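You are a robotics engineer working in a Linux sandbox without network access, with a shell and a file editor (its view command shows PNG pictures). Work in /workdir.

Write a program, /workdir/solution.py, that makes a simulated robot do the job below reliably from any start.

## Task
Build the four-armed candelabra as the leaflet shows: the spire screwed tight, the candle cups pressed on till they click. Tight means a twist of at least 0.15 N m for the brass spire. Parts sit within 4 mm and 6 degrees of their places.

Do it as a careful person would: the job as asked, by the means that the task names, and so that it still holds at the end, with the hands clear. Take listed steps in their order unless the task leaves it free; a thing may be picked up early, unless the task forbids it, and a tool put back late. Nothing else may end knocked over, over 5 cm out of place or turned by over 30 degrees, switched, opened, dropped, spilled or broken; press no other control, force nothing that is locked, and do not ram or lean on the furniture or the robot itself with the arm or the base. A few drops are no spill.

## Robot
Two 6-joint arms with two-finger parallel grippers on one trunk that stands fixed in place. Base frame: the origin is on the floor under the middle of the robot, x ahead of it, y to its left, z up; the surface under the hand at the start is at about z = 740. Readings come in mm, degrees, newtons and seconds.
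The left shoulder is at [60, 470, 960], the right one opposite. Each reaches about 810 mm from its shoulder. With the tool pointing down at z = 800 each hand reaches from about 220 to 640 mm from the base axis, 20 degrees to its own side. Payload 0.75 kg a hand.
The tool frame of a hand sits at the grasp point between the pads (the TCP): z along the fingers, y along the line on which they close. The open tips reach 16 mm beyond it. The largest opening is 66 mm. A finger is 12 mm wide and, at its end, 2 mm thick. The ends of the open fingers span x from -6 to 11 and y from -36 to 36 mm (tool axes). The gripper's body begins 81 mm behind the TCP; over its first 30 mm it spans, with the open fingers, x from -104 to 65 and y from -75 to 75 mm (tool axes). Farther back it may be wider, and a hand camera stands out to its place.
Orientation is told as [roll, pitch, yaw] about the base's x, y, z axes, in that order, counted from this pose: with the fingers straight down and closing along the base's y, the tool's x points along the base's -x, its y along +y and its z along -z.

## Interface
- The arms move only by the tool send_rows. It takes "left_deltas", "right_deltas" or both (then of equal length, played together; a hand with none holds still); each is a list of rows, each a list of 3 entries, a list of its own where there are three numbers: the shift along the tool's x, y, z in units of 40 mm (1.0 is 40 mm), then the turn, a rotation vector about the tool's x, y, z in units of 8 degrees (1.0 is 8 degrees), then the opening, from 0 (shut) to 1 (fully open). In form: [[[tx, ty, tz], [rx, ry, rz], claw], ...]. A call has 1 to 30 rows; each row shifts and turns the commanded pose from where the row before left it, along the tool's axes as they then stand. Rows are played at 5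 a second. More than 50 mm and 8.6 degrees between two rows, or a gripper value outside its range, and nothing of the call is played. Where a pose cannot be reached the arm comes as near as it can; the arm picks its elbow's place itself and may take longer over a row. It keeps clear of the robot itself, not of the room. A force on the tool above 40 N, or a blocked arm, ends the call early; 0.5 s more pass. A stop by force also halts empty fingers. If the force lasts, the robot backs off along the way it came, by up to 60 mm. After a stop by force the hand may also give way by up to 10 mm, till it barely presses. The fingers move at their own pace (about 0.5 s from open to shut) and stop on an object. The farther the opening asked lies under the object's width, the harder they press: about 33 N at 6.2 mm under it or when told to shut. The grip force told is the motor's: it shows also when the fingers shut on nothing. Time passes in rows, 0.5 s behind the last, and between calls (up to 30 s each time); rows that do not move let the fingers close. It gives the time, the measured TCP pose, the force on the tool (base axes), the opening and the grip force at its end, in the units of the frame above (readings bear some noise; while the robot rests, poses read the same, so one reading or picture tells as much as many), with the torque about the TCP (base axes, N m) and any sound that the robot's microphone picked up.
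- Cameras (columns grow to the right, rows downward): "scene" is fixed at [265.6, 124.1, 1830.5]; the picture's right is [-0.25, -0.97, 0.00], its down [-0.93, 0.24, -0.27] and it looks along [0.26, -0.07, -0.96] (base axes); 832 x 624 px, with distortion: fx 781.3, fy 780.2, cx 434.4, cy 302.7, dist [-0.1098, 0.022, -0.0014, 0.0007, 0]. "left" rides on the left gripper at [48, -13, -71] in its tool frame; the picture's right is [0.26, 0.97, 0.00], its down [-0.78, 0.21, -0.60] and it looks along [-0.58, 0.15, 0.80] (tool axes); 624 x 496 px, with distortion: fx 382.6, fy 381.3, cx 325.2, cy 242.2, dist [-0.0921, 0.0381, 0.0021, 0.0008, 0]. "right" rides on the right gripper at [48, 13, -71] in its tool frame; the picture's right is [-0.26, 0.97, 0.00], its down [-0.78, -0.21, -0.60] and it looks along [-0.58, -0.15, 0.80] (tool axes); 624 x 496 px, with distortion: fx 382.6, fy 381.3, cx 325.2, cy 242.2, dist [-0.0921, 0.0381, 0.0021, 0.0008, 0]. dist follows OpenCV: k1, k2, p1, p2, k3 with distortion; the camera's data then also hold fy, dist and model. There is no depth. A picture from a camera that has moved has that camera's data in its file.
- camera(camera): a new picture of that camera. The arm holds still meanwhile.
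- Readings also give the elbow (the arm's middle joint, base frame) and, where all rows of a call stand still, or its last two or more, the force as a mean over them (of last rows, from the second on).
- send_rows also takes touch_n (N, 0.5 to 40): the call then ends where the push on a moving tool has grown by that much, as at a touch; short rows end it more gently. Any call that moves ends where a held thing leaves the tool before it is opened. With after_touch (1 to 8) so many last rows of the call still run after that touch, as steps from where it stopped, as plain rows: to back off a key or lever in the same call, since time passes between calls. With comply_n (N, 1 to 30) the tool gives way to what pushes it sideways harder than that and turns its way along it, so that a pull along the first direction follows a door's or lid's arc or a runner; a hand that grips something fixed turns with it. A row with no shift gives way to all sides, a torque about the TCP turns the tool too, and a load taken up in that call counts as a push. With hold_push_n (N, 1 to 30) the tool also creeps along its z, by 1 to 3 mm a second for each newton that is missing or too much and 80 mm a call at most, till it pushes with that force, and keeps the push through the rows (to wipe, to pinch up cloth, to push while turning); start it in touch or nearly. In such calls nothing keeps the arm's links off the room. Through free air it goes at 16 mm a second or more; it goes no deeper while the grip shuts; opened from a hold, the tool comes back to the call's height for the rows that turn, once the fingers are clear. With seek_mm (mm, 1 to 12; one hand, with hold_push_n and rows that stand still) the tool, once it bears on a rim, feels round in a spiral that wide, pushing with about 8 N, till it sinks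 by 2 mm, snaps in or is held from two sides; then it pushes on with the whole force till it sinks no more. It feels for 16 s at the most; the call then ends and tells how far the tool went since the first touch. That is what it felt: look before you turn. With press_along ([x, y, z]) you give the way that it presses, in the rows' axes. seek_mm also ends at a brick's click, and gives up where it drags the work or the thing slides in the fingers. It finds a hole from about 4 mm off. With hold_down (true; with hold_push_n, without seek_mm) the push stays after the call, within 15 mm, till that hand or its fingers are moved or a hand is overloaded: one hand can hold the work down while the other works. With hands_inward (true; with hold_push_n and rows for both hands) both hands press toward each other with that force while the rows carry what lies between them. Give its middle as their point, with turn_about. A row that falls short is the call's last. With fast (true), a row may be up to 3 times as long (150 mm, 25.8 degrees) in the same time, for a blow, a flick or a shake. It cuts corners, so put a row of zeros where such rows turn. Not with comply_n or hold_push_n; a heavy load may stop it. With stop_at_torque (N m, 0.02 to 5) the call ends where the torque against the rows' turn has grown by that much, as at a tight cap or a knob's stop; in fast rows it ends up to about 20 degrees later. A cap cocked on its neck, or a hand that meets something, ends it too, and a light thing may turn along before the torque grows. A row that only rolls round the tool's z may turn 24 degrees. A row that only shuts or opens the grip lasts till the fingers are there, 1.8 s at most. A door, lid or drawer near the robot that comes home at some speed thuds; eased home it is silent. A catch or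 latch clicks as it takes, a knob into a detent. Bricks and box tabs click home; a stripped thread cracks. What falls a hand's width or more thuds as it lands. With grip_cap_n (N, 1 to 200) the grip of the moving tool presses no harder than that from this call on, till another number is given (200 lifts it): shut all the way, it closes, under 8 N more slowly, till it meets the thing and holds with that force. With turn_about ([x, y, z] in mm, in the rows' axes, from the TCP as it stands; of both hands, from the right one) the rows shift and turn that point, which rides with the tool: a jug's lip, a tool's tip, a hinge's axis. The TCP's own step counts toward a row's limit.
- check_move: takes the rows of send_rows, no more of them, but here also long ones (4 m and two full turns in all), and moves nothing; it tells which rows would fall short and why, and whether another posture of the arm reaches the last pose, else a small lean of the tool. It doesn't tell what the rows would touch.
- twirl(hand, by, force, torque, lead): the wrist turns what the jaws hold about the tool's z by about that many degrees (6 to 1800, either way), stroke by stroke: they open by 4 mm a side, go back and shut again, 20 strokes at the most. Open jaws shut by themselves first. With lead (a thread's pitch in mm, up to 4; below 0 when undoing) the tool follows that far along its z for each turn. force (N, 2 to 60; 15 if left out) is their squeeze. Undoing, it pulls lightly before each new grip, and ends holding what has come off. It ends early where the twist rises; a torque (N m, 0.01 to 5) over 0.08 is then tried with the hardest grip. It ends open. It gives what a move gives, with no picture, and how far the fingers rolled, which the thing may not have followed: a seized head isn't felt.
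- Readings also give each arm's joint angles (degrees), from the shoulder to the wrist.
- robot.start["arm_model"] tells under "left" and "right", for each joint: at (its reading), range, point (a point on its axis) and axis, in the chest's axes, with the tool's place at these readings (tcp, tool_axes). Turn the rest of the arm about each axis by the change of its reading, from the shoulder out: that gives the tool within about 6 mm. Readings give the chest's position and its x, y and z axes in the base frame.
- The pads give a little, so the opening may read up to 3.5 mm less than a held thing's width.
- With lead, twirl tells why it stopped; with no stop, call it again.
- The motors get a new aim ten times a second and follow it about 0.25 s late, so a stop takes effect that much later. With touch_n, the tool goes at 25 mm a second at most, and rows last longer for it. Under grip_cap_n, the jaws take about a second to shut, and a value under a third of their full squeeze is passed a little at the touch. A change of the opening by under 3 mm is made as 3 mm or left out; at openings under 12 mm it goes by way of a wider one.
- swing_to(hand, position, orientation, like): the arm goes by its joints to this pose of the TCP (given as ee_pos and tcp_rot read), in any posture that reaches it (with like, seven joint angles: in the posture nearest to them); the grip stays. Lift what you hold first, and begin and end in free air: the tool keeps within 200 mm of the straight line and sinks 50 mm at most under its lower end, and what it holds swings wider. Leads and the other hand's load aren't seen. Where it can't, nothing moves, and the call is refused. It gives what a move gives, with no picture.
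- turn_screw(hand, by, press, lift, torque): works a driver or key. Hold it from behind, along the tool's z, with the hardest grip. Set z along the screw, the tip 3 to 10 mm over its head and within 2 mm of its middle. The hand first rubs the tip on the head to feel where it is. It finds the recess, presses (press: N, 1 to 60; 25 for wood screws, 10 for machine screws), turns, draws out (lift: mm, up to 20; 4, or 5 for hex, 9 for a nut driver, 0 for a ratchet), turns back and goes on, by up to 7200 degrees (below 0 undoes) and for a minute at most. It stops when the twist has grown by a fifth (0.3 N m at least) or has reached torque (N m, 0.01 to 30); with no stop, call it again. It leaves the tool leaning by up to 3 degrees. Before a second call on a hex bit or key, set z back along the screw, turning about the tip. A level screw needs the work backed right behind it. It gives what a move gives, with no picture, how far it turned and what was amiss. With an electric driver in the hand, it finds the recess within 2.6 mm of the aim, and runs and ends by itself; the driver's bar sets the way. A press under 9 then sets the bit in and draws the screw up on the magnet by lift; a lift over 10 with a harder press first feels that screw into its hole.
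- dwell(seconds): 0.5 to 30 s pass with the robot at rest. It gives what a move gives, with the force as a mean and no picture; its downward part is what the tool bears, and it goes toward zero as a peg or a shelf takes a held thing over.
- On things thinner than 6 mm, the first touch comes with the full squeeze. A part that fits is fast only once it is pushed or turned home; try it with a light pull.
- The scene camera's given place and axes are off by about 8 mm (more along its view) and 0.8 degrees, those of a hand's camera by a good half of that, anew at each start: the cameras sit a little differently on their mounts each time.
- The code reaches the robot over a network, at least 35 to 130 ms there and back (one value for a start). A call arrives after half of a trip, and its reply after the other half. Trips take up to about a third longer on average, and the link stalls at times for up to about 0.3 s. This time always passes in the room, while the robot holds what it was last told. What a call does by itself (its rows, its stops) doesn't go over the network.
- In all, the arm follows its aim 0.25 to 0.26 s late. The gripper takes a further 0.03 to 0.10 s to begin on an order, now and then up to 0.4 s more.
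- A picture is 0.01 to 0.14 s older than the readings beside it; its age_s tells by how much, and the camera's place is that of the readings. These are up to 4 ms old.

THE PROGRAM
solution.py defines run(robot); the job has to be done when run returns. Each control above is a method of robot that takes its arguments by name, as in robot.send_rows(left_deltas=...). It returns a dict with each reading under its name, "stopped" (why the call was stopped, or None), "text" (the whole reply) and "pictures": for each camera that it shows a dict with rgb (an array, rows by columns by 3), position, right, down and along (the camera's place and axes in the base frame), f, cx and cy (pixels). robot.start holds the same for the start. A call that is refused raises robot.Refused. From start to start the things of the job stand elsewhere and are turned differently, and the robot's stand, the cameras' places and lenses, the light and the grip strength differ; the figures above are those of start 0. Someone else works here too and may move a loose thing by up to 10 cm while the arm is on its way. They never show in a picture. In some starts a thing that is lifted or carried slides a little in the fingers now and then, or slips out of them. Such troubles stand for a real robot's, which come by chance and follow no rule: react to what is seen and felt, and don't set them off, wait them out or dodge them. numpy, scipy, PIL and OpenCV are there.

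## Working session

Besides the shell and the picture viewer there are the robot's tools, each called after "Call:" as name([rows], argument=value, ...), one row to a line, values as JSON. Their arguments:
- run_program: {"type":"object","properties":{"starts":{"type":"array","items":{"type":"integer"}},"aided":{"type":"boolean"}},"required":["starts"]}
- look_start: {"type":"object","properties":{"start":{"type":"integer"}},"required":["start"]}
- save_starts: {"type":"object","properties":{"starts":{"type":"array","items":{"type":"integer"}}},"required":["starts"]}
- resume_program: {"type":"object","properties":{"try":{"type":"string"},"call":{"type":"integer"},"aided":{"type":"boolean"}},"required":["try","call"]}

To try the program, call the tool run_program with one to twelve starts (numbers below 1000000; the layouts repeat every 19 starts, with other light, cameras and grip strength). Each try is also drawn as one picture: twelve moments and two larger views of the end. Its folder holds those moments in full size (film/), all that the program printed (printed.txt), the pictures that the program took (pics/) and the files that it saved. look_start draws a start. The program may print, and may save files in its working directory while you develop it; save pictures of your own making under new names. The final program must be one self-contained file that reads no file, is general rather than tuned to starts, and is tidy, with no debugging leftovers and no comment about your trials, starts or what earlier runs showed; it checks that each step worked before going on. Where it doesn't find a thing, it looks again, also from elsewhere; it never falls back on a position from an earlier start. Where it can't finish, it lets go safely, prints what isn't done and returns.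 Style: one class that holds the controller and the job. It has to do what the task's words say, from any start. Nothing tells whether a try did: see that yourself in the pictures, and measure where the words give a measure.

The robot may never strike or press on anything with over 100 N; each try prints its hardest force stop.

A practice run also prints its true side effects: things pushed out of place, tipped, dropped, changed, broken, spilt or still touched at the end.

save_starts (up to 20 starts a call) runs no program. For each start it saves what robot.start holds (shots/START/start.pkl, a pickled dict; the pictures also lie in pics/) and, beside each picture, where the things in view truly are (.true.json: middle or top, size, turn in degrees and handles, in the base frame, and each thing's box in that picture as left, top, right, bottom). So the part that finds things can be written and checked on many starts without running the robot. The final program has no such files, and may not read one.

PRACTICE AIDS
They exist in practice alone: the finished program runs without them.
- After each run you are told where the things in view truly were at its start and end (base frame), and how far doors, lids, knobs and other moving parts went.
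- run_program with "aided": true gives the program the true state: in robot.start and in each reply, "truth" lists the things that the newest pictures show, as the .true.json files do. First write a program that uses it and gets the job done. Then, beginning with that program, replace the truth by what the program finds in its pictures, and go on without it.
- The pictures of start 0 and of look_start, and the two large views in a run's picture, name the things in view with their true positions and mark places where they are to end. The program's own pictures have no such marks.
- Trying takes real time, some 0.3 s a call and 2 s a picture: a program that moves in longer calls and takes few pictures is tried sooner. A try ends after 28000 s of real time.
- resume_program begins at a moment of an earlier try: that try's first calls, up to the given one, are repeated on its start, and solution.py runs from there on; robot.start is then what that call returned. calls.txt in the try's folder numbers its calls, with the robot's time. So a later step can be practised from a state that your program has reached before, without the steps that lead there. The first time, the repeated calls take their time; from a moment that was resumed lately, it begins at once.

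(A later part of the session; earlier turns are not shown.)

Call:
run_program(starts=[38,39,45,46,51,52,53,55,56,49,40,44])

```text
start 38: the program did not end by itself; ended at 81 s after 45 calls; force stops 0; side effects: none; picture: runs/035_start38/film.png
truly, at the start (base frame, mm): candelabra foot middle [481.0, 10.0, 845.0], turned -88.0 degrees; baluster stem middle [566.0, 341.0, 785.0], turned -148.0 degrees; four-way hub middle [595.0, 248.0, 772.0], turned -43.0 degrees; copper knop middle [617.0, -91.0, 769.0], turned 166.0 degrees; scroll arm middle [409.0, 401.0, 754.0], turned -75.0 degrees; drip pan middle [451.0, -181.0, 765.0], turned -88.0 degrees; scroll arm middle [427.0, 113.0, 756.0], turned 178.0 degrees; drip pan middle [453.0, -271.0, 765.0], turned -88.0 degrees; scroll arm middle [431.0, 351.0, 761.0], turned 100.0 degrees; drip pan middle [536.0, -179.0, 765.0], turned -88.0 degrees; scroll arm middle [394.0, 266.0, 756.0], turned -106.0 degrees; drip pan middle [538.0, -269.0, 765.0], turned -88.0 degrees; brass spire middle [563.0, 116.0, 762.0], turned 52.0 degrees; candle cup middle [541.0, -111.0, 765.0], turned -99.0 degrees; candle cup middle [616.0, -187.0, 771.0], turned -88.0 degrees; candle cup middle [474.0, -96.0, 765.0], turned -173.0 degrees
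truly, at the end (base frame, mm): candelabra foot middle [481.0, 10.0, 845.0], turned -88.0 degrees; baluster stem middle [566.0, 341.0, 785.0], turned -148.0 degrees; four-way hub middle [595.0, 248.0, 772.0], turned -43.0 degrees; copper knop middle [617.0, -91.0, 769.0], turned 166.0 degrees; scroll arm middle [409.0, 401.0, 754.0], turned -75.0 degrees; drip pan middle [451.0, -181.0, 765.0], turned -88.0 degrees; scroll arm middle [427.0, 113.0, 756.0], turned 178.0 degrees; drip pan middle [453.0, -271.0, 765.0], turned -88.0 degrees; scroll arm middle [431.0, 351.0, 761.0], turned 100.0 degrees; drip pan middle [536.0, -179.0, 765.0], turned -88.0 degrees; scroll arm middle [394.0, 266.0, 756.0], turned -106.0 degrees; drip pan middle [538.0, -269.0, 765.0], turned -88.0 degrees; brass spire middle [563.0, 116.0, 762.0], turned 52.0 degrees; candle cup middle [541.0, -111.0, 765.0], turned -99.0 degrees; candle cup middle [616.0, -187.0, 771.0], turned -88.0 degrees; candle cup middle [474.0, -96.0, 765.0], turned -173.0 degrees

start 39: the program ran to its end; ended at 1884 s after 1056 calls; force stops 0; side effects: none; picture: runs/035_start39/film.png
truly, at the start (base frame, mm): candelabra foot middle [490.0, 21.0, 845.0], turned 89.0 degrees; baluster stem middle [617.0, 425.0, 760.0], turned -170.0 degrees; four-way hub middle [609.0, 244.0, 772.0], turned -46.0 degrees; copper knop middle [567.0, -93.0, 769.0], turned 164.0 degrees; scroll arm middle [439.0, 373.0, 754.0], turned -31.0 degrees; drip pan middle [446.0, -178.0, 765.0], turned -91.0 degrees; scroll arm middle [434.0, 222.0, 760.0], turned -124.0 degrees; drip pan middle [445.0, -268.0, 765.0], turned -91.0 degrees; scroll arm middle [444.0, 149.0, 760.0], turned -162.0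 degrees; drip pan middle [531.0, -180.0, 765.0], turned -91.0 degrees; scroll arm middle [485.0, 186.0, 794.0], turned 179.0 degrees; drip pan middle [529.0, -270.0, 765.0], turned -91.0 degrees; brass spire middle [614.0, -28.0, 763.0], turned -16.0 degrees; candle cup middle [602.0, -210.0, 765.0], turned 123.0 degrees; candle cup middle [630.0, 54.0, 765.0], turned -156.0 degrees; candle cup middle [423.0, -119.0, 765.0], turned -36.0 degrees
truly, at the end (base frame, mm): candelabra foot middle [331.0, 14.0, 833.0], turned 86.0 degrees; baluster stem middle [331.0, 13.0, 807.0], turned -36.0 degrees; four-way hub middle [331.0, 14.0, 860.0], turned -95.0 degrees; copper knop middle [331.0, 14.0, 897.0], turned -80.0 degrees; scroll arm middle [337.0, 80.0, 875.0], turned 85.0 degrees; drip pan middle [231.0, 22.0, 893.0], turned 164.0 degrees; scroll arm middle [265.0, 19.0, 875.0], turned 175.0 degrees; drip pan middle [323.0, -88.0, 893.0], turned -174.0 degrees; scroll arm middle [397.0, 8.0, 875.0], turned -5.0 degrees; drip pan middle [340.0, 114.0, 893.0], turned -147.0 degrees; scroll arm middle [326.0, -52.0, 875.0], turned -95.0 degrees; drip pan middle [433.0, 6.0, 893.0], turned 46.0 degrees; brass spire middle [331.0, 14.0, 943.0], turned 156.0 degrees; candle cup middle [433.0, 5.0, 917.0], turned -94.0 degrees; candle cup middle [340.0, 115.0, 917.0], turned 98.0 degrees; candle cup middle [324.0, -87.0, 917.0], turned -84.0 degrees
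The candelabra is built.

start 45: the program did not end by itself; ended at 79 s after 45 calls; force stops 0; side effects: none; picture: runs/035_start45/film.png
truly, at the start (base frame, mm): candelabra foot middle [507.0, -108.0, 845.0], turned 171.0 degrees; baluster stem middle [441.0, 325.0, 773.0], turned -162.0 degrees; four-way hub middle [606.0, 181.0, 772.0], turned -45.0 degrees; copper knop middle [540.0, 77.0, 769.0], turned -91.0 degrees; scroll arm middle [507.0, 269.0, 781.0], turned 79.0 degrees; drip pan middle [451.0, -244.0, 765.0], turned -90.0 degrees; scroll arm middle [614.0, 312.0, 757.0], turned 72.0 degrees; drip pan middle [451.0, -334.0, 765.0], turned -90.0 degrees; scroll arm middle [483.0, 54.0, 760.0], turned 160.0 degrees; drip pan middle [536.0, -244.0, 765.0], turned -90.0 degrees; scroll arm middle [402.0, 128.0, 755.0], turned -12.0 degrees; drip pan middle [536.0, -334.0, 765.0], turned -90.0 degrees; brass spire middle [613.0, -97.0, 763.0], turned 74.0 degrees; candle cup middle [613.0, 21.0, 765.0], turned 146.0 degrees; candle cup middle [596.0, -311.0, 765.0], turned 114.0 degrees; candle cup middle [573.0, -428.0, 758.0], turned -104.0 degrees
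truly, at the end (base frame, mm): candelabra foot middle [507.0, -108.0, 845.0], turned 171.0 degrees; baluster stem middle [441.0, 325.0, 773.0], turned -162.0 degrees; four-way hub middle [606.0, 181.0, 772.0], turned -45.0 degrees; copper knop middle [540.0, 77.0, 769.0], turned -91.0 degrees; scroll arm middle [507.0, 269.0, 781.0], turned 79.0 degrees; drip pan middle [451.0, -244.0, 765.0], turned -90.0 degrees; scroll arm middle [614.0, 312.0, 757.0], turned 72.0 degrees; drip pan middle [451.0, -334.0, 765.0], turned -90.0 degrees; scroll arm middle [483.0, 54.0, 760.0], turned 160.0 degrees; drip pan middle [536.0, -244.0, 765.0], turned -90.0 degrees; scroll arm middle [402.0, 128.0, 755.0], turned -12.0 degrees; drip pan middle [536.0, -334.0, 765.0], turned -90.0 degrees; brass spire middle [613.0, -97.0, 763.0], turned 74.0 degrees; candle cup middle [613.0, 21.0, 765.0], turned 146.0 degrees; candle cup middle [596.0, -311.0, 765.0], turned 114.0 degrees; candle cup middle [573.0, -428.0, 758.0], turned -104.0 degrees

start 46: the program ran to its end; ended at 1547 s after 839 calls; force stops 1, the hardest at 41 N; side effects: none; picture: runs/035_start46/film.png
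truly, at the start (base frame, mm): candelabra foot middle [408.0, -19.0, 845.0], turned -49.0 degrees; baluster stem middle [658.0, 351.0, 773.0], turned -27.0 degrees; four-way hub middle [562.0, 349.0, 772.0], turned 97.0 degrees; copper knop middle [641.0, 31.0, 769.0], turned -146.0 degrees; scroll arm middle [471.0, 404.0, 748.0], turned -50.0 degrees; drip pan middle [448.0, -192.0, 765.0], turned -89.0 degrees; scroll arm middle [473.0, 273.0, 794.0], turned -179.0 degrees; drip pan middle [449.0, -282.0, 765.0], turned -89.0 degrees; scroll arm middle [355.0, 276.0, 748.0], turned 52.0 degrees; drip pan middle [533.0, -191.0, 765.0], turned -89.0 degrees; scroll arm middle [439.0, 235.0, 760.0], turned -58.0 degrees; drip pan middle [534.0, -281.0, 765.0], turned -89.0 degrees; brass spire middle [575.0, 27.0, 762.0], turned 20.0 degrees; candle cup middle [590.0, -206.0, 764.0], turned -80.0 degrees; candle cup middle [559.0, -112.0, 765.0], turned -84.0 degrees; candle cup middle [447.0, -384.0, 753.0], turned -65.0 degrees
truly, at the end (base frame, mm): candelabra foot middle [319.0, 10.0, 833.0], turned -91.0 degrees; baluster stem middle [319.0, 10.0, 807.0], turned -81.0 degrees; four-way hub middle [319.0, 10.0, 860.0], turned -92.0 degrees; copper knop middle [318.0, 10.0, 897.0], turned 138.0 degrees; scroll arm middle [252.0, 12.0, 875.0], turned 178.0 degrees; drip pan middle [216.0, 14.0, 893.0], turned -81.0 degrees; scroll arm middle [316.0, -57.0, 875.0], turned -92.0 degrees; drip pan middle [315.0, -92.0, 893.0], turned 158.0 degrees; scroll arm middle [321.0, 76.0, 875.0], turned 88.0 degrees; drip pan middle [323.0, 111.0, 893.0], turned 22.0 degrees; scroll arm middle [385.0, 7.0, 875.0], turned -2.0 degrees; drip pan middle [420.0, 6.0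, 893.0], turned -161.0 degrees; brass spire middle [319.0, 10.0, 943.0], turned 63.0 degrees; candle cup middle [216.0, 14.0, 917.0], turned -44.0 degrees; candle cup middle [420.0, 5.0, 917.0], turned -54.0 degrees; candle cup middle [315.0, -92.0, 917.0], turned -101.0 degrees
The candelabra is built.

start 51: the program ran to its end; ended at 1815 s after 1079 calls; force stops 0; side effects: none; picture: runs/035_start51/film.png
truly, at the start (base frame, mm): candelabra foot middle [426.0, -47.0, 845.0], turned -112.0 degrees; baluster stem middle [566.0, 339.0, 785.0], turned 152.0 degrees; four-way hub middle [608.0, 228.0, 772.0], turned -47.0 degrees; copper knop middle [598.0, 129.0, 769.0], turned 48.0 degrees; scroll arm middle [462.0, 280.0, 760.0], turned 123.0 degrees; drip pan middle [440.0, -192.0, 765.0], turned -92.0 degrees; scroll arm middle [505.0, 87.0, 760.0], turned 153.0 degrees; drip pan middle [438.0, -282.0, 765.0], turned -92.0 degrees; scroll arm middle [485.0, 222.0, 794.0], turned 178.0 degrees; drip pan middle [525.0, -195.0, 765.0], turned -92.0 degrees; scroll arm middle [366.0, 202.0, 748.0], turned 74.0 degrees; drip pan middle [523.0, -285.0, 765.0], turned -92.0 degrees; brass spire middle [543.0, -127.0, 762.0], turned -69.0 degrees; candle cup middle [594.0, 27.0, 765.0], turned -89.0 degrees; candle cup middle [657.0, 25.0, 759.0], turned 55.0 degrees; candle cup middle [439.0, -384.0, 753.0], turned -121.0 degrees
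truly, at the end (base frame, mm): candelabra foot middle [317.0, 28.0, 833.0], turned -99.0 degrees; baluster stem middle [318.0, 28.0, 807.0], turned -45.0 degrees; four-way hub middle [317.0, 28.0, 860.0], turned -97.0 degrees; copper knop middle [317.0, 28.0, 897.0], turned -79.0 degrees; scroll arm middle [325.0, 93.0, 875.0], turned 83.0 degrees; drip pan middle [217.0, 40.0, 893.0], turned -95.0 degrees; scroll arm middle [383.0, 20.0, 875.0], turned -7.0 degrees; drip pan middle [305.0, -73.0, 893.0], turned 179.0 degrees; scroll arm middle [309.0, -38.0, 875.0], turned -97.0 degrees; drip pan middle [329.0, 128.0, 893.0], turned -146.0 degrees; scroll arm middle [251.0, 35.0, 875.0], turned 173.0 degrees; drip pan middle [418.0, 16.0, 893.0], turned -179.0 degrees; brass spire middle [317.0, 28.0, 943.0], turned 48.0 degrees; candle cup middle [329.0, 129.0, 917.0], turned 37.0 degrees; candle cup middle [305.0, -73.0, 917.0], turned 8.0 degrees; candle cup middle [216.0, 40.0, 917.0], turned -39.0 degrees
The candelabra is built.

start 52: the program did not end by itself; ended at 1751 s after 863 calls; force stops 0; side effects: none; picture: runs/035_start52/film.png
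truly, at the start (base frame, mm): candelabra foot middle [394.0, -5.0, 843.0], turned 100.0 degrees; baluster stem middle [718.0, 274.0, 758.0], turned 85.0 degrees; four-way hub middle [606.0, 181.0, 772.0], turned -45.0 degrees; copper knop middle [622.0, -48.0, 769.0], turned 17.0 degrees; scroll arm middle [588.0, 294.0, 758.0], turned -128.0 degrees; drip pan middle [451.0, -244.0, 765.0], turned -90.0 degrees; scroll arm middle [394.0, 210.0, 754.0], turned 19.0 degrees; drip pan middle [451.0, -334.0, 765.0], turned -90.0 degrees; scroll arm middle [483.0, 171.0, 794.0], turned 180.0 degrees; drip pan middle [536.0, -244.0, 765.0], turned -90.0 degrees; scroll arm middle [483.0, 121.0, 794.0], turned 180.0 degrees; drip pan middle [536.0, -334.0, 765.0], turned -90.0 degrees; brass spire middle [690.0, -201.0, 750.0], turned 85.0 degrees; candle cup middle [520.0, -145.0, 765.0], turned 113.0 degrees; candle cup middle [531.0, -81.0, 765.0], turned -162.0 degrees; candle cup middle [541.0, -431.0, 757.0], turned -98.0 degrees
truly, at the end (base frame, mm): candelabra foot middle [326.0, -2.0, 833.0], turned 85.0 degrees; baluster stem middle [326.0, -2.0, 807.0], turned 18.0 degrees; four-way hub middle [326.0, -2.0, 860.0], turned -95.0 degrees; copper knop middle [326.0, -3.0, 897.0], turned 76.0 degrees; scroll arm middle [260.0, 3.0, 875.0], turned 175.0 degrees; drip pan middle [226.0, 7.0, 893.0], turned -112.0 degrees; scroll arm middle [332.0, 64.0, 875.0], turned 85.0 degrees; drip pan middle [318.0, -103.0, 893.0], turned -164.0 degrees; scroll arm middle [392.0, -8.0, 875.0], turned -5.0 degrees; drip pan middle [336.0, 98.0, 893.0], turned -149.0 degrees; scroll arm middle [321.0, -68.0, 875.0], turned -95.0 degrees; drip pan middle [428.0, -11.0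, 893.0], turned -164.0 degrees; brass spire middle [326.0, -2.0, 943.0], turned 51.0 degrees; candle cup middle [225.0, 7.0, 917.0], turned -109.0 degrees; candle cup middle [428.0, -11.0, 917.0], turned -82.0 degrees; candle cup middle [335.0, 99.0, 917.0], turned -53.0 degrees

start 53: the program did not end by itself; ended at 82 s after 45 calls; force stops 0; side effects: none; picture: runs/035_start53/film.png
truly, at the start (base frame, mm): candelabra foot middle [379.0, 24.0, 841.0], turned 78.0 degrees; baluster stem middle [663.0, 374.0, 773.0], turned -46.0 degrees; four-way hub middle [606.0, 231.0, 772.0], turned -45.0 degrees; copper knop middle [628.0, 15.0, 769.0], turned -11.0 degrees; scroll arm middle [507.0, 340.0, 760.0], turned 9.0 degrees; drip pan middle [451.0, -194.0, 765.0], turned -90.0 degrees; scroll arm middle [426.0, 285.0, 756.0], turned -156.0 degrees; drip pan middle [451.0, -284.0, 765.0], turned -90.0 degrees; scroll arm middle [484.0, 221.0, 794.0], turned 180.0 degrees; drip pan middle [536.0, -194.0, 765.0], turned -90.0 degrees; scroll arm middle [404.0, 307.0, 757.0], turned 180.0 degrees; drip pan middle [536.0, -284.0, 765.0], turned -90.0 degrees; brass spire middle [582.0, -47.0, 763.0], turned 127.0 degrees; candle cup middle [671.0, -256.0, 753.0], turned -118.0 degrees; candle cup middle [633.0, 112.0, 765.0], turned 64.0 degrees; candle cup middle [665.0, -369.0, 753.0], turned 73.0 degrees
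truly, at the end (base frame, mm): candelabra foot middle [379.0, 24.0, 841.0], turned 78.0 degrees; baluster stem middle [663.0, 374.0, 773.0], turned -46.0 degrees; four-way hub middle [606.0, 231.0, 772.0], turned -45.0 degrees; copper knop middle [628.0, 15.0, 769.0], turned -11.0 degrees; scroll arm middle [507.0, 340.0, 760.0], turned 9.0 degrees; drip pan middle [451.0, -194.0, 765.0], turned -90.0 degrees; scroll arm middle [426.0, 285.0, 756.0], turned -156.0 degrees; drip pan middle [451.0, -284.0, 765.0], turned -90.0 degrees; scroll arm middle [484.0, 221.0, 794.0], turned 180.0 degrees; drip pan middle [536.0, -194.0, 765.0], turned -90.0 degrees; scroll arm middle [404.0, 307.0, 757.0], turned 180.0 degrees; drip pan middle [536.0, -284.0, 765.0], turned -90.0 degrees; brass spire middle [582.0, -47.0, 763.0], turned 127.0 degrees; candle cup middle [671.0, -256.0, 753.0], turned -118.0 degrees; candle cup middle [633.0, 112.0, 765.0], turned 64.0 degrees; candle cup middle [665.0, -369.0, 753.0], turned 73.0 degrees

start 55: the program ran to its end; ended at 2105 s after 1216 calls; force stops 0; side effects: none; picture: runs/035_start55/film.png
truly, at the start (base frame, mm): candelabra foot middle [382.0, -43.0, 842.0], turned -139.0 degrees; baluster stem middle [488.0, 105.0, 785.0], turned 108.0 degrees; four-way hub middle [629.0, 318.0, 772.0], turned 92.0 degrees; copper knop middle [604.0, 25.0, 769.0], turned 129.0 degrees; scroll arm middle [479.0, 336.0, 757.0], turned -122.0 degrees; drip pan middle [441.0, -205.0, 765.0], turned -91.0 degrees; scroll arm middle [562.0, 295.0, 760.0], turned 98.0 degrees; drip pan middle [440.0, -295.0, 765.0], turned -91.0 degrees; scroll arm middle [431.0, 213.0, 759.0], turned 31.0 degrees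; drip pan middle [526.0, -206.0, 765.0], turned -91.0 degrees; scroll arm middle [478.0, 160.0, 794.0], turned 179.0 degrees; drip pan middle [525.0, -295.0, 765.0], turned -91.0 degrees; brass spire middle [577.0, 181.0, 762.0], turned 60.0 degrees; candle cup middle [595.0, -85.0, 765.0], turned -72.0 degrees; candle cup middle [549.0, -1.0, 765.0], turned 95.0 degrees; candle cup middle [658.0, -303.0, 757.0], turned -9.0 degrees
truly, at the end (base frame, mm): candelabra foot middle [321.0, 18.0, 833.0], turned -177.0 degrees; baluster stem middle [321.0, 18.0, 807.0], turned 145.0 degrees; four-way hub middle [321.0, 18.0, 860.0], turned 0.0 degrees; copper knop middle [321.0, 18.0, 897.0], turned 123.0 degrees; scroll arm middle [255.0, 18.0, 875.0], turned 180.0 degrees; drip pan middle [219.0, 19.0, 893.0], turned -128.0 degrees; scroll arm middle [387.0, 18.0, 875.0], turned 0.0 degrees; drip pan middle [321.0, -83.0, 893.0], turned 158.0 degrees; scroll arm middle [321.0, 84.0, 875.0], turned 90.0 degrees; drip pan middle [321.0, 119.0, 893.0], turned -140.0 degrees; scroll arm middle [321.0, -48.0, 875.0], turned -90.0 degrees; drip pan middle [422.0, 18.0, 893.0], turned 27.0 degrees; brass spire middle [321.0, 18.0, 943.0], turned -159.0 degrees; candle cup middle [321.0, -85.0, 917.0], turned 7.0 degrees; candle cup middle [321.0, 120.0, 917.0], turned -78.0 degrees; candle cup middle [422.0, 18.0, 917.0], turned -73.0 degrees
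The candelabra is built.

start 56: the program did not end by itself; ended at 80 s after 45 calls; force stops 0; side effects: none; picture: runs/035_start56/film.png
truly, at the start (base frame, mm): candelabra foot middle [438.0, -92.0, 845.0], turned -153.0 degrees; baluster stem middle [594.0, 323.0, 773.0], turned 6.0 degrees; four-way hub middle [659.0, 219.0, 770.0], turned 176.0 degrees; copper knop middle [558.0, 96.0, 769.0], turned -15.0 degrees; scroll arm middle [487.0, 346.0, 748.0], turned -166.0 degrees; drip pan middle [451.0, -244.0, 765.0], turned -90.0 degrees; scroll arm middle [445.0, 47.0, 760.0], turned 137.0 degrees; drip pan middle [451.0, -334.0, 765.0], turned -90.0 degrees; scroll arm middle [483.0, 171.0, 794.0], turned -180.0 degrees; drip pan middle [536.0, -244.0, 765.0], turned -90.0 degrees; scroll arm middle [573.0, 198.0, 760.0], turned 106.0 degrees; drip pan middle [536.0, -334.0, 765.0], turned -90.0 degrees; brass spire middle [596.0, 34.0, 763.0], turned -140.0 degrees; candle cup middle [601.0, -170.0, 765.0], turned -47.0 degrees; candle cup middle [669.0, -213.0, 753.0], turned 65.0 degrees; candle cup middle [663.0, -314.0, 759.0], turned 15.0 degrees
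truly, at the end (base frame, mm): candelabra foot middle [438.0, -92.0, 845.0], turned -153.0 degrees; baluster stem middle [594.0, 323.0, 773.0], turned 6.0 degrees; four-way hub middle [659.0, 219.0, 770.0], turned 176.0 degrees; copper knop middle [558.0, 96.0, 769.0], turned -15.0 degrees; scroll arm middle [487.0, 346.0, 748.0], turned -166.0 degrees; drip pan middle [451.0, -244.0, 765.0], turned -90.0 degrees; scroll arm middle [445.0, 47.0, 760.0], turned 137.0 degrees; drip pan middle [451.0, -334.0, 765.0], turned -90.0 degrees; scroll arm middle [483.0, 171.0, 794.0], turned -180.0 degrees; drip pan middle [536.0, -244.0, 765.0], turned -90.0 degrees; scroll arm middle [573.0, 198.0, 760.0], turned 106.0 degrees; drip pan middle [536.0, -334.0, 765.0], turned -90.0 degrees; brass spire middle [596.0, 34.0, 763.0], turned -140.0 degrees; candle cup middle [601.0, -170.0, 765.0], turned -47.0 degrees; candle cup middle [669.0, -213.0, 753.0], turned 65.0 degrees; candle cup middle [663.0, -314.0, 759.0], turned 15.0 degrees

start 49: the program did not end by itself; ended at 656 s after 323 calls; force stops 0; side effects: none; picture: runs/035_start49/film.png
truly, at the start (base frame, mm): candelabra foot middle [452.0, -170.0, 845.0], turned -95.0 degrees; baluster stem middle [744.0, 316.0, 758.0], turned -109.0 degrees; four-way hub middle [606.0, 131.0, 772.0], turned -45.0 degrees; copper knop middle [565.0, -107.0, 769.0], turned -31.0 degrees; scroll arm middle [515.0, 299.0, 748.0], turned -145.0 degrees; drip pan middle [451.0, -294.0, 765.0], turned -90.0 degrees; scroll arm middle [448.0, 149.0, 760.0], turned 95.0 degrees; drip pan middle [451.0, -384.0, 765.0], turned -90.0 degrees; scroll arm middle [539.0, -49.0, 760.0], turned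 143.0 degrees; drip pan middle [536.0, -294.0, 765.0], turned -90.0 degrees; scroll arm middle [450.0, 60.0, 760.0], turned -156.0 degrees; drip pan middle [536.0, -384.0, 765.0], turned -90.0 degrees; brass spire middle [667.0, -57.0, 752.0], turned 27.0 degrees; candle cup middle [643.0, -72.0, 764.0], turned 141.0 degrees; candle cup middle [690.0, -92.0, 752.0], turned 103.0 degrees; candle cup middle [616.0, -364.0, 771.0], turned -90.0 degrees
truly, at the end (base frame, mm): candelabra foot middle [323.0, 5.0, 833.0], turned -97.0 degrees; baluster stem middle [323.0, 5.0, 807.0], turned 111.0 degrees; four-way hub middle [323.0, 5.0, 860.0], turned 174.0 degrees; copper knop middle [323.0, 6.0, 897.0], turned -5.0 degrees; scroll arm middle [515.0, 299.0, 748.0], turned -145.0 degrees; drip pan middle [451.0, -294.0, 765.0], turned -90.0 degrees; scroll arm middle [448.0, 150.0, 760.0], turned 95.0 degrees; drip pan middle [451.0, -384.0, 765.0], turned -90.0 degrees; scroll arm middle [653.0, -47.0, 755.0], turned 12.0 degrees; drip pan middle [536.0, -294.0, 765.0], turned -90.0 degrees; scroll arm middle [559.0, 221.0, 794.0], turned 0.0 degrees; drip pan middle [536.0, -384.0, 765.0], turned -90.0 degrees; brass spire middle [662.0, -61.0, 751.0], turned -169.0 degrees; candle cup middle [331.0, -305.0, 759.0], turned -171.0 degrees; candle cup middle [689.0, -92.0, 752.0], turned 106.0 degrees; candle cup middle [616.0, -364.0, 771.0], turned -90.0 degrees

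start 40: the program ran to its end; ended at 2049 s after 968 calls; force stops 0; side effects: none; picture: runs/035_start40/film.png
truly, at the start (base frame, mm): candelabra foot middle [520.0, -41.0, 845.0], turned -79.0 degrees; baluster stem middle [633.0, 354.0, 785.0], turned -41.0 degrees; four-way hub middle [464.0, 363.0, 771.0], turned 174.0 degrees; copper knop middle [552.0, 150.0, 769.0], turned -176.0 degrees; scroll arm middle [402.0, 159.0, 757.0], turned 98.0 degrees; drip pan middle [454.0, -194.0, 765.0], turned -89.0 degrees; scroll arm middle [628.0, 219.0, 758.0], turned 153.0 degrees; drip pan middle [456.0, -284.0, 765.0], turned -89.0 degrees; scroll arm middle [480.0, 221.0, 794.0], turned -179.0 degrees; drip pan middle [539.0, -193.0, 765.0], turned -89.0 degrees; scroll arm middle [508.0, 92.0, 760.0], turned 113.0 degrees; drip pan middle [541.0, -283.0, 765.0], turned -89.0 degrees; brass spire middle [558.0, 104.0, 762.0], turned 127.0 degrees; candle cup middle [630.0, -38.0, 765.0], turned 122.0 degrees; candle cup middle [641.0, 36.0, 765.0], turned 156.0 degrees; candle cup middle [595.0, -332.0, 765.0], turned 53.0 degrees
truly, at the end (base frame, mm): candelabra foot middle [327.0, 4.0, 833.0], turned -93.0 degrees; baluster stem middle [327.0, 4.0, 807.0], turned -96.0 degrees; four-way hub middle [327.0, 4.0, 860.0], turned 86.0 degrees; copper knop middle [327.0, 4.0, 897.0], turned 114.0 degrees; scroll arm middle [261.0, 8.0, 875.0], turned 176.0 degrees; drip pan middle [227.0, 10.0, 893.0], turned 139.0 degrees; scroll arm middle [393.0, 0.0, 875.0], turned -4.0 degrees; drip pan middle [321.0, -97.0, 893.0], turned -156.0 degrees; scroll arm middle [323.0, -62.0, 875.0], turned -94.0 degrees; drip pan middle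 [334.0, 106.0, 893.0], turned -137.0 degrees; scroll arm middle [332.0, 70.0, 875.0], turned 86.0 degrees; drip pan middle [429.0, -3.0, 893.0], turned 16.0 degrees; brass spire middle [327.0, 4.0, 943.0], turned 10.0 degrees; candle cup middle [334.0, 106.0, 917.0], turned -9.0 degrees; candle cup middle [226.0, 10.0, 917.0], turned 38.0 degrees; candle cup middle [429.0, -3.0, 917.0], turned -114.0 degrees
The candelabra is built.

start 44: the program ran to its end; ended at 1753 s after 867 calls; force stops 0; side effects: none; picture: runs/035_start44/film.png
truly, at the start (base frame, mm): candelabra foot middle [424.0, 62.0, 845.0], turned 153.0 degrees; baluster stem middle [515.0, 433.0, 758.0], turned 178.0 degrees; four-way hub middle [606.0, 231.0, 772.0], turned -45.0 degrees; copper knop middle [546.0, -13.0, 769.0], turned 136.0 degrees; scroll arm middle [439.0, 333.0, 760.0], turned 172.0 degrees; drip pan middle [451.0, -194.0, 765.0], turned -90.0 degrees; scroll arm middle [483.0, 271.0, 794.0], turned 180.0 degrees; drip pan middle [451.0, -284.0, 765.0], turned -90.0 degrees; scroll arm middle [454.0, 193.0, 760.0], turned 165.0 degrees; drip pan middle [536.0, -194.0, 765.0], turned -90.0 degrees; scroll arm middle [630.0, 330.0, 756.0], turned 93.0 degrees; drip pan middle [536.0, -284.0, 765.0], turned -90.0 degrees; brass spire middle [627.0, 38.0, 763.0], turned 166.0 degrees; candle cup middle [624.0, -26.0, 765.0], turned 53.0 degrees; candle cup middle [616.0, -204.0, 771.0], turned -90.0 degrees; candle cup middle [687.0, -287.0, 753.0], turned -31.0 degrees
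truly, at the end (base frame, mm): candelabra foot middle [328.0, 13.0, 833.0], turned 180.0 degrees; baluster stem middle [329.0, 12.0, 807.0], turned 6.0 degrees; four-way hub middle [328.0, 13.0, 860.0], turned -91.0 degrees; copper knop middle [328.0, 13.0, 897.0], turned -6.0 degrees; scroll arm middle [329.0, 79.0, 875.0], turned 89.0 degrees; drip pan middle [226.0, 14.0, 893.0], turned -99.0 degrees; scroll arm middle [327.0, -53.0, 875.0], turned -91.0 degrees; drip pan middle [327.0, -88.0, 893.0], turned -151.0 degrees; scroll arm middle [262.0, 14.0, 875.0], turned 179.0 degrees; drip pan middle [330.0, 115.0, 893.0], turned 8.0 degrees; scroll arm middle [394.0, 12.0, 875.0], turned -1.0 degrees; drip pan middle [429.0, 11.0, 893.0], turned -164.0 degrees; brass spire middle [328.0, 13.0, 943.0], turned -54.0 degrees; candle cup middle [327.0, -90.0, 917.0], turned 36.0 degrees; candle cup middle [430.0, 12.0, 917.0], turned 38.0 degrees; candle cup middle [330.0, 114.0, 918.0], turned -161.0 degrees
The candelabra is built.
```

```bash
cd /workdir && for s in 38 45 53 56 49 52; do echo "== $s"; ls runs/035_start$s | tr '\n' ' ' | cut -c1-200; echo; cat runs/035_start$s/printed.txt | tail -5; tail -4 runs/035_start$s/log.txt | cut -c1-200; tail -2 runs/035_start$s/calls.txt; done; free -m; cat /sys/fs/cgroup/memory.events /sys/fs/cgroup/memory.peak /sys/fs/cgroup/memory.max 2>/dev/null; df -h /workdir | tail -1
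```

```text
== 38
calls.txt fig film film.png log.txt pics printed.txt solution.py 

[45] calib [400 162 203 168 159 384 272 119 193 267  77 135 133  91 356 270  88 132 140] jitter 0.12
44 80.6 s send_rows
45 80.7 s camera
== 45
calls.txt fig film film.png log.txt pics printed.txt solution.py 

[45] calib [466  97 101 134 107 315 215 115 192 173 127 257 255 218 475 472 235 289 295] jitter 0.12
44 78.6 s send_rows
45 78.6 s camera
== 53
calls.txt fig film film.png log.txt pics printed.txt solution.py 

[45] calib [362 215 245 218 211 455 429 169 259 296  94 147 141  99 325 240  95 129 116] jitter 0.14
44 81.4 s send_rows
45 81.5 s camera
== 56
calls.txt fig film film.png log.txt pics printed.txt solution.py 

[45] calib [500 105 197 145 183 370 289 142 174 216  99 213 198 163 433 367 196 207 258] jitter 0.21
44 79.6 s send_rows
45 79.7 s camera
== 49
calls.txt fig film film.png log.txt pics printed.txt solution.py state_104.pkl state_111.pkl state_123.pkl state_145.pkl state_147.pkl state_158.pkl state_182.pkl state_184.pkl state_197.pkl state_217

[287]    STOP send_rows stopped in row 4 (right hand): the held thing left the tool; the commanded pose is now the measured one
[287] TROUBLE the arm has slipped out | advance fetch free_up rake_nearer shove shove moved lose
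[287] STOCK 2
[323] search 15 (0.7,) 8s arm[617 -45 766] spire[672 -89 756] missing {}
322 656.0 s send_rows
323 656.1 s camera
== 52
calls.txt fig film film.png log.txt pics printed.txt solution.py state_120.pkl state_122.pkl state_135.pkl state_159.pkl state_161.pkl state_173.pkl state_194.pkl state_196.pkl state_208.pkl state_216

[858]   HOME [-0.6  0.4  0.7]
[858]   let go gap 24.7
[863]   work sup 0.23 0.23 n 218  [-0.1 -0.6 -0.4][ 0.  0. -0.] slack [ 0.8 -0.6  0.4]
[863]   SEATED cup 0.6 sup 0.43/400 fill 0.98 [0.5 0.3 0.6][-1.1  0.5 -0. ]
862 1750.2 s camera
863 1750.5 s camera
               total        used        free      shared  buff/cache   available
Mem:            3984         347        3512          13         360        3637
Swap:              0           0           0
/dev/vda        252G  7.5G   74G  10% /
```

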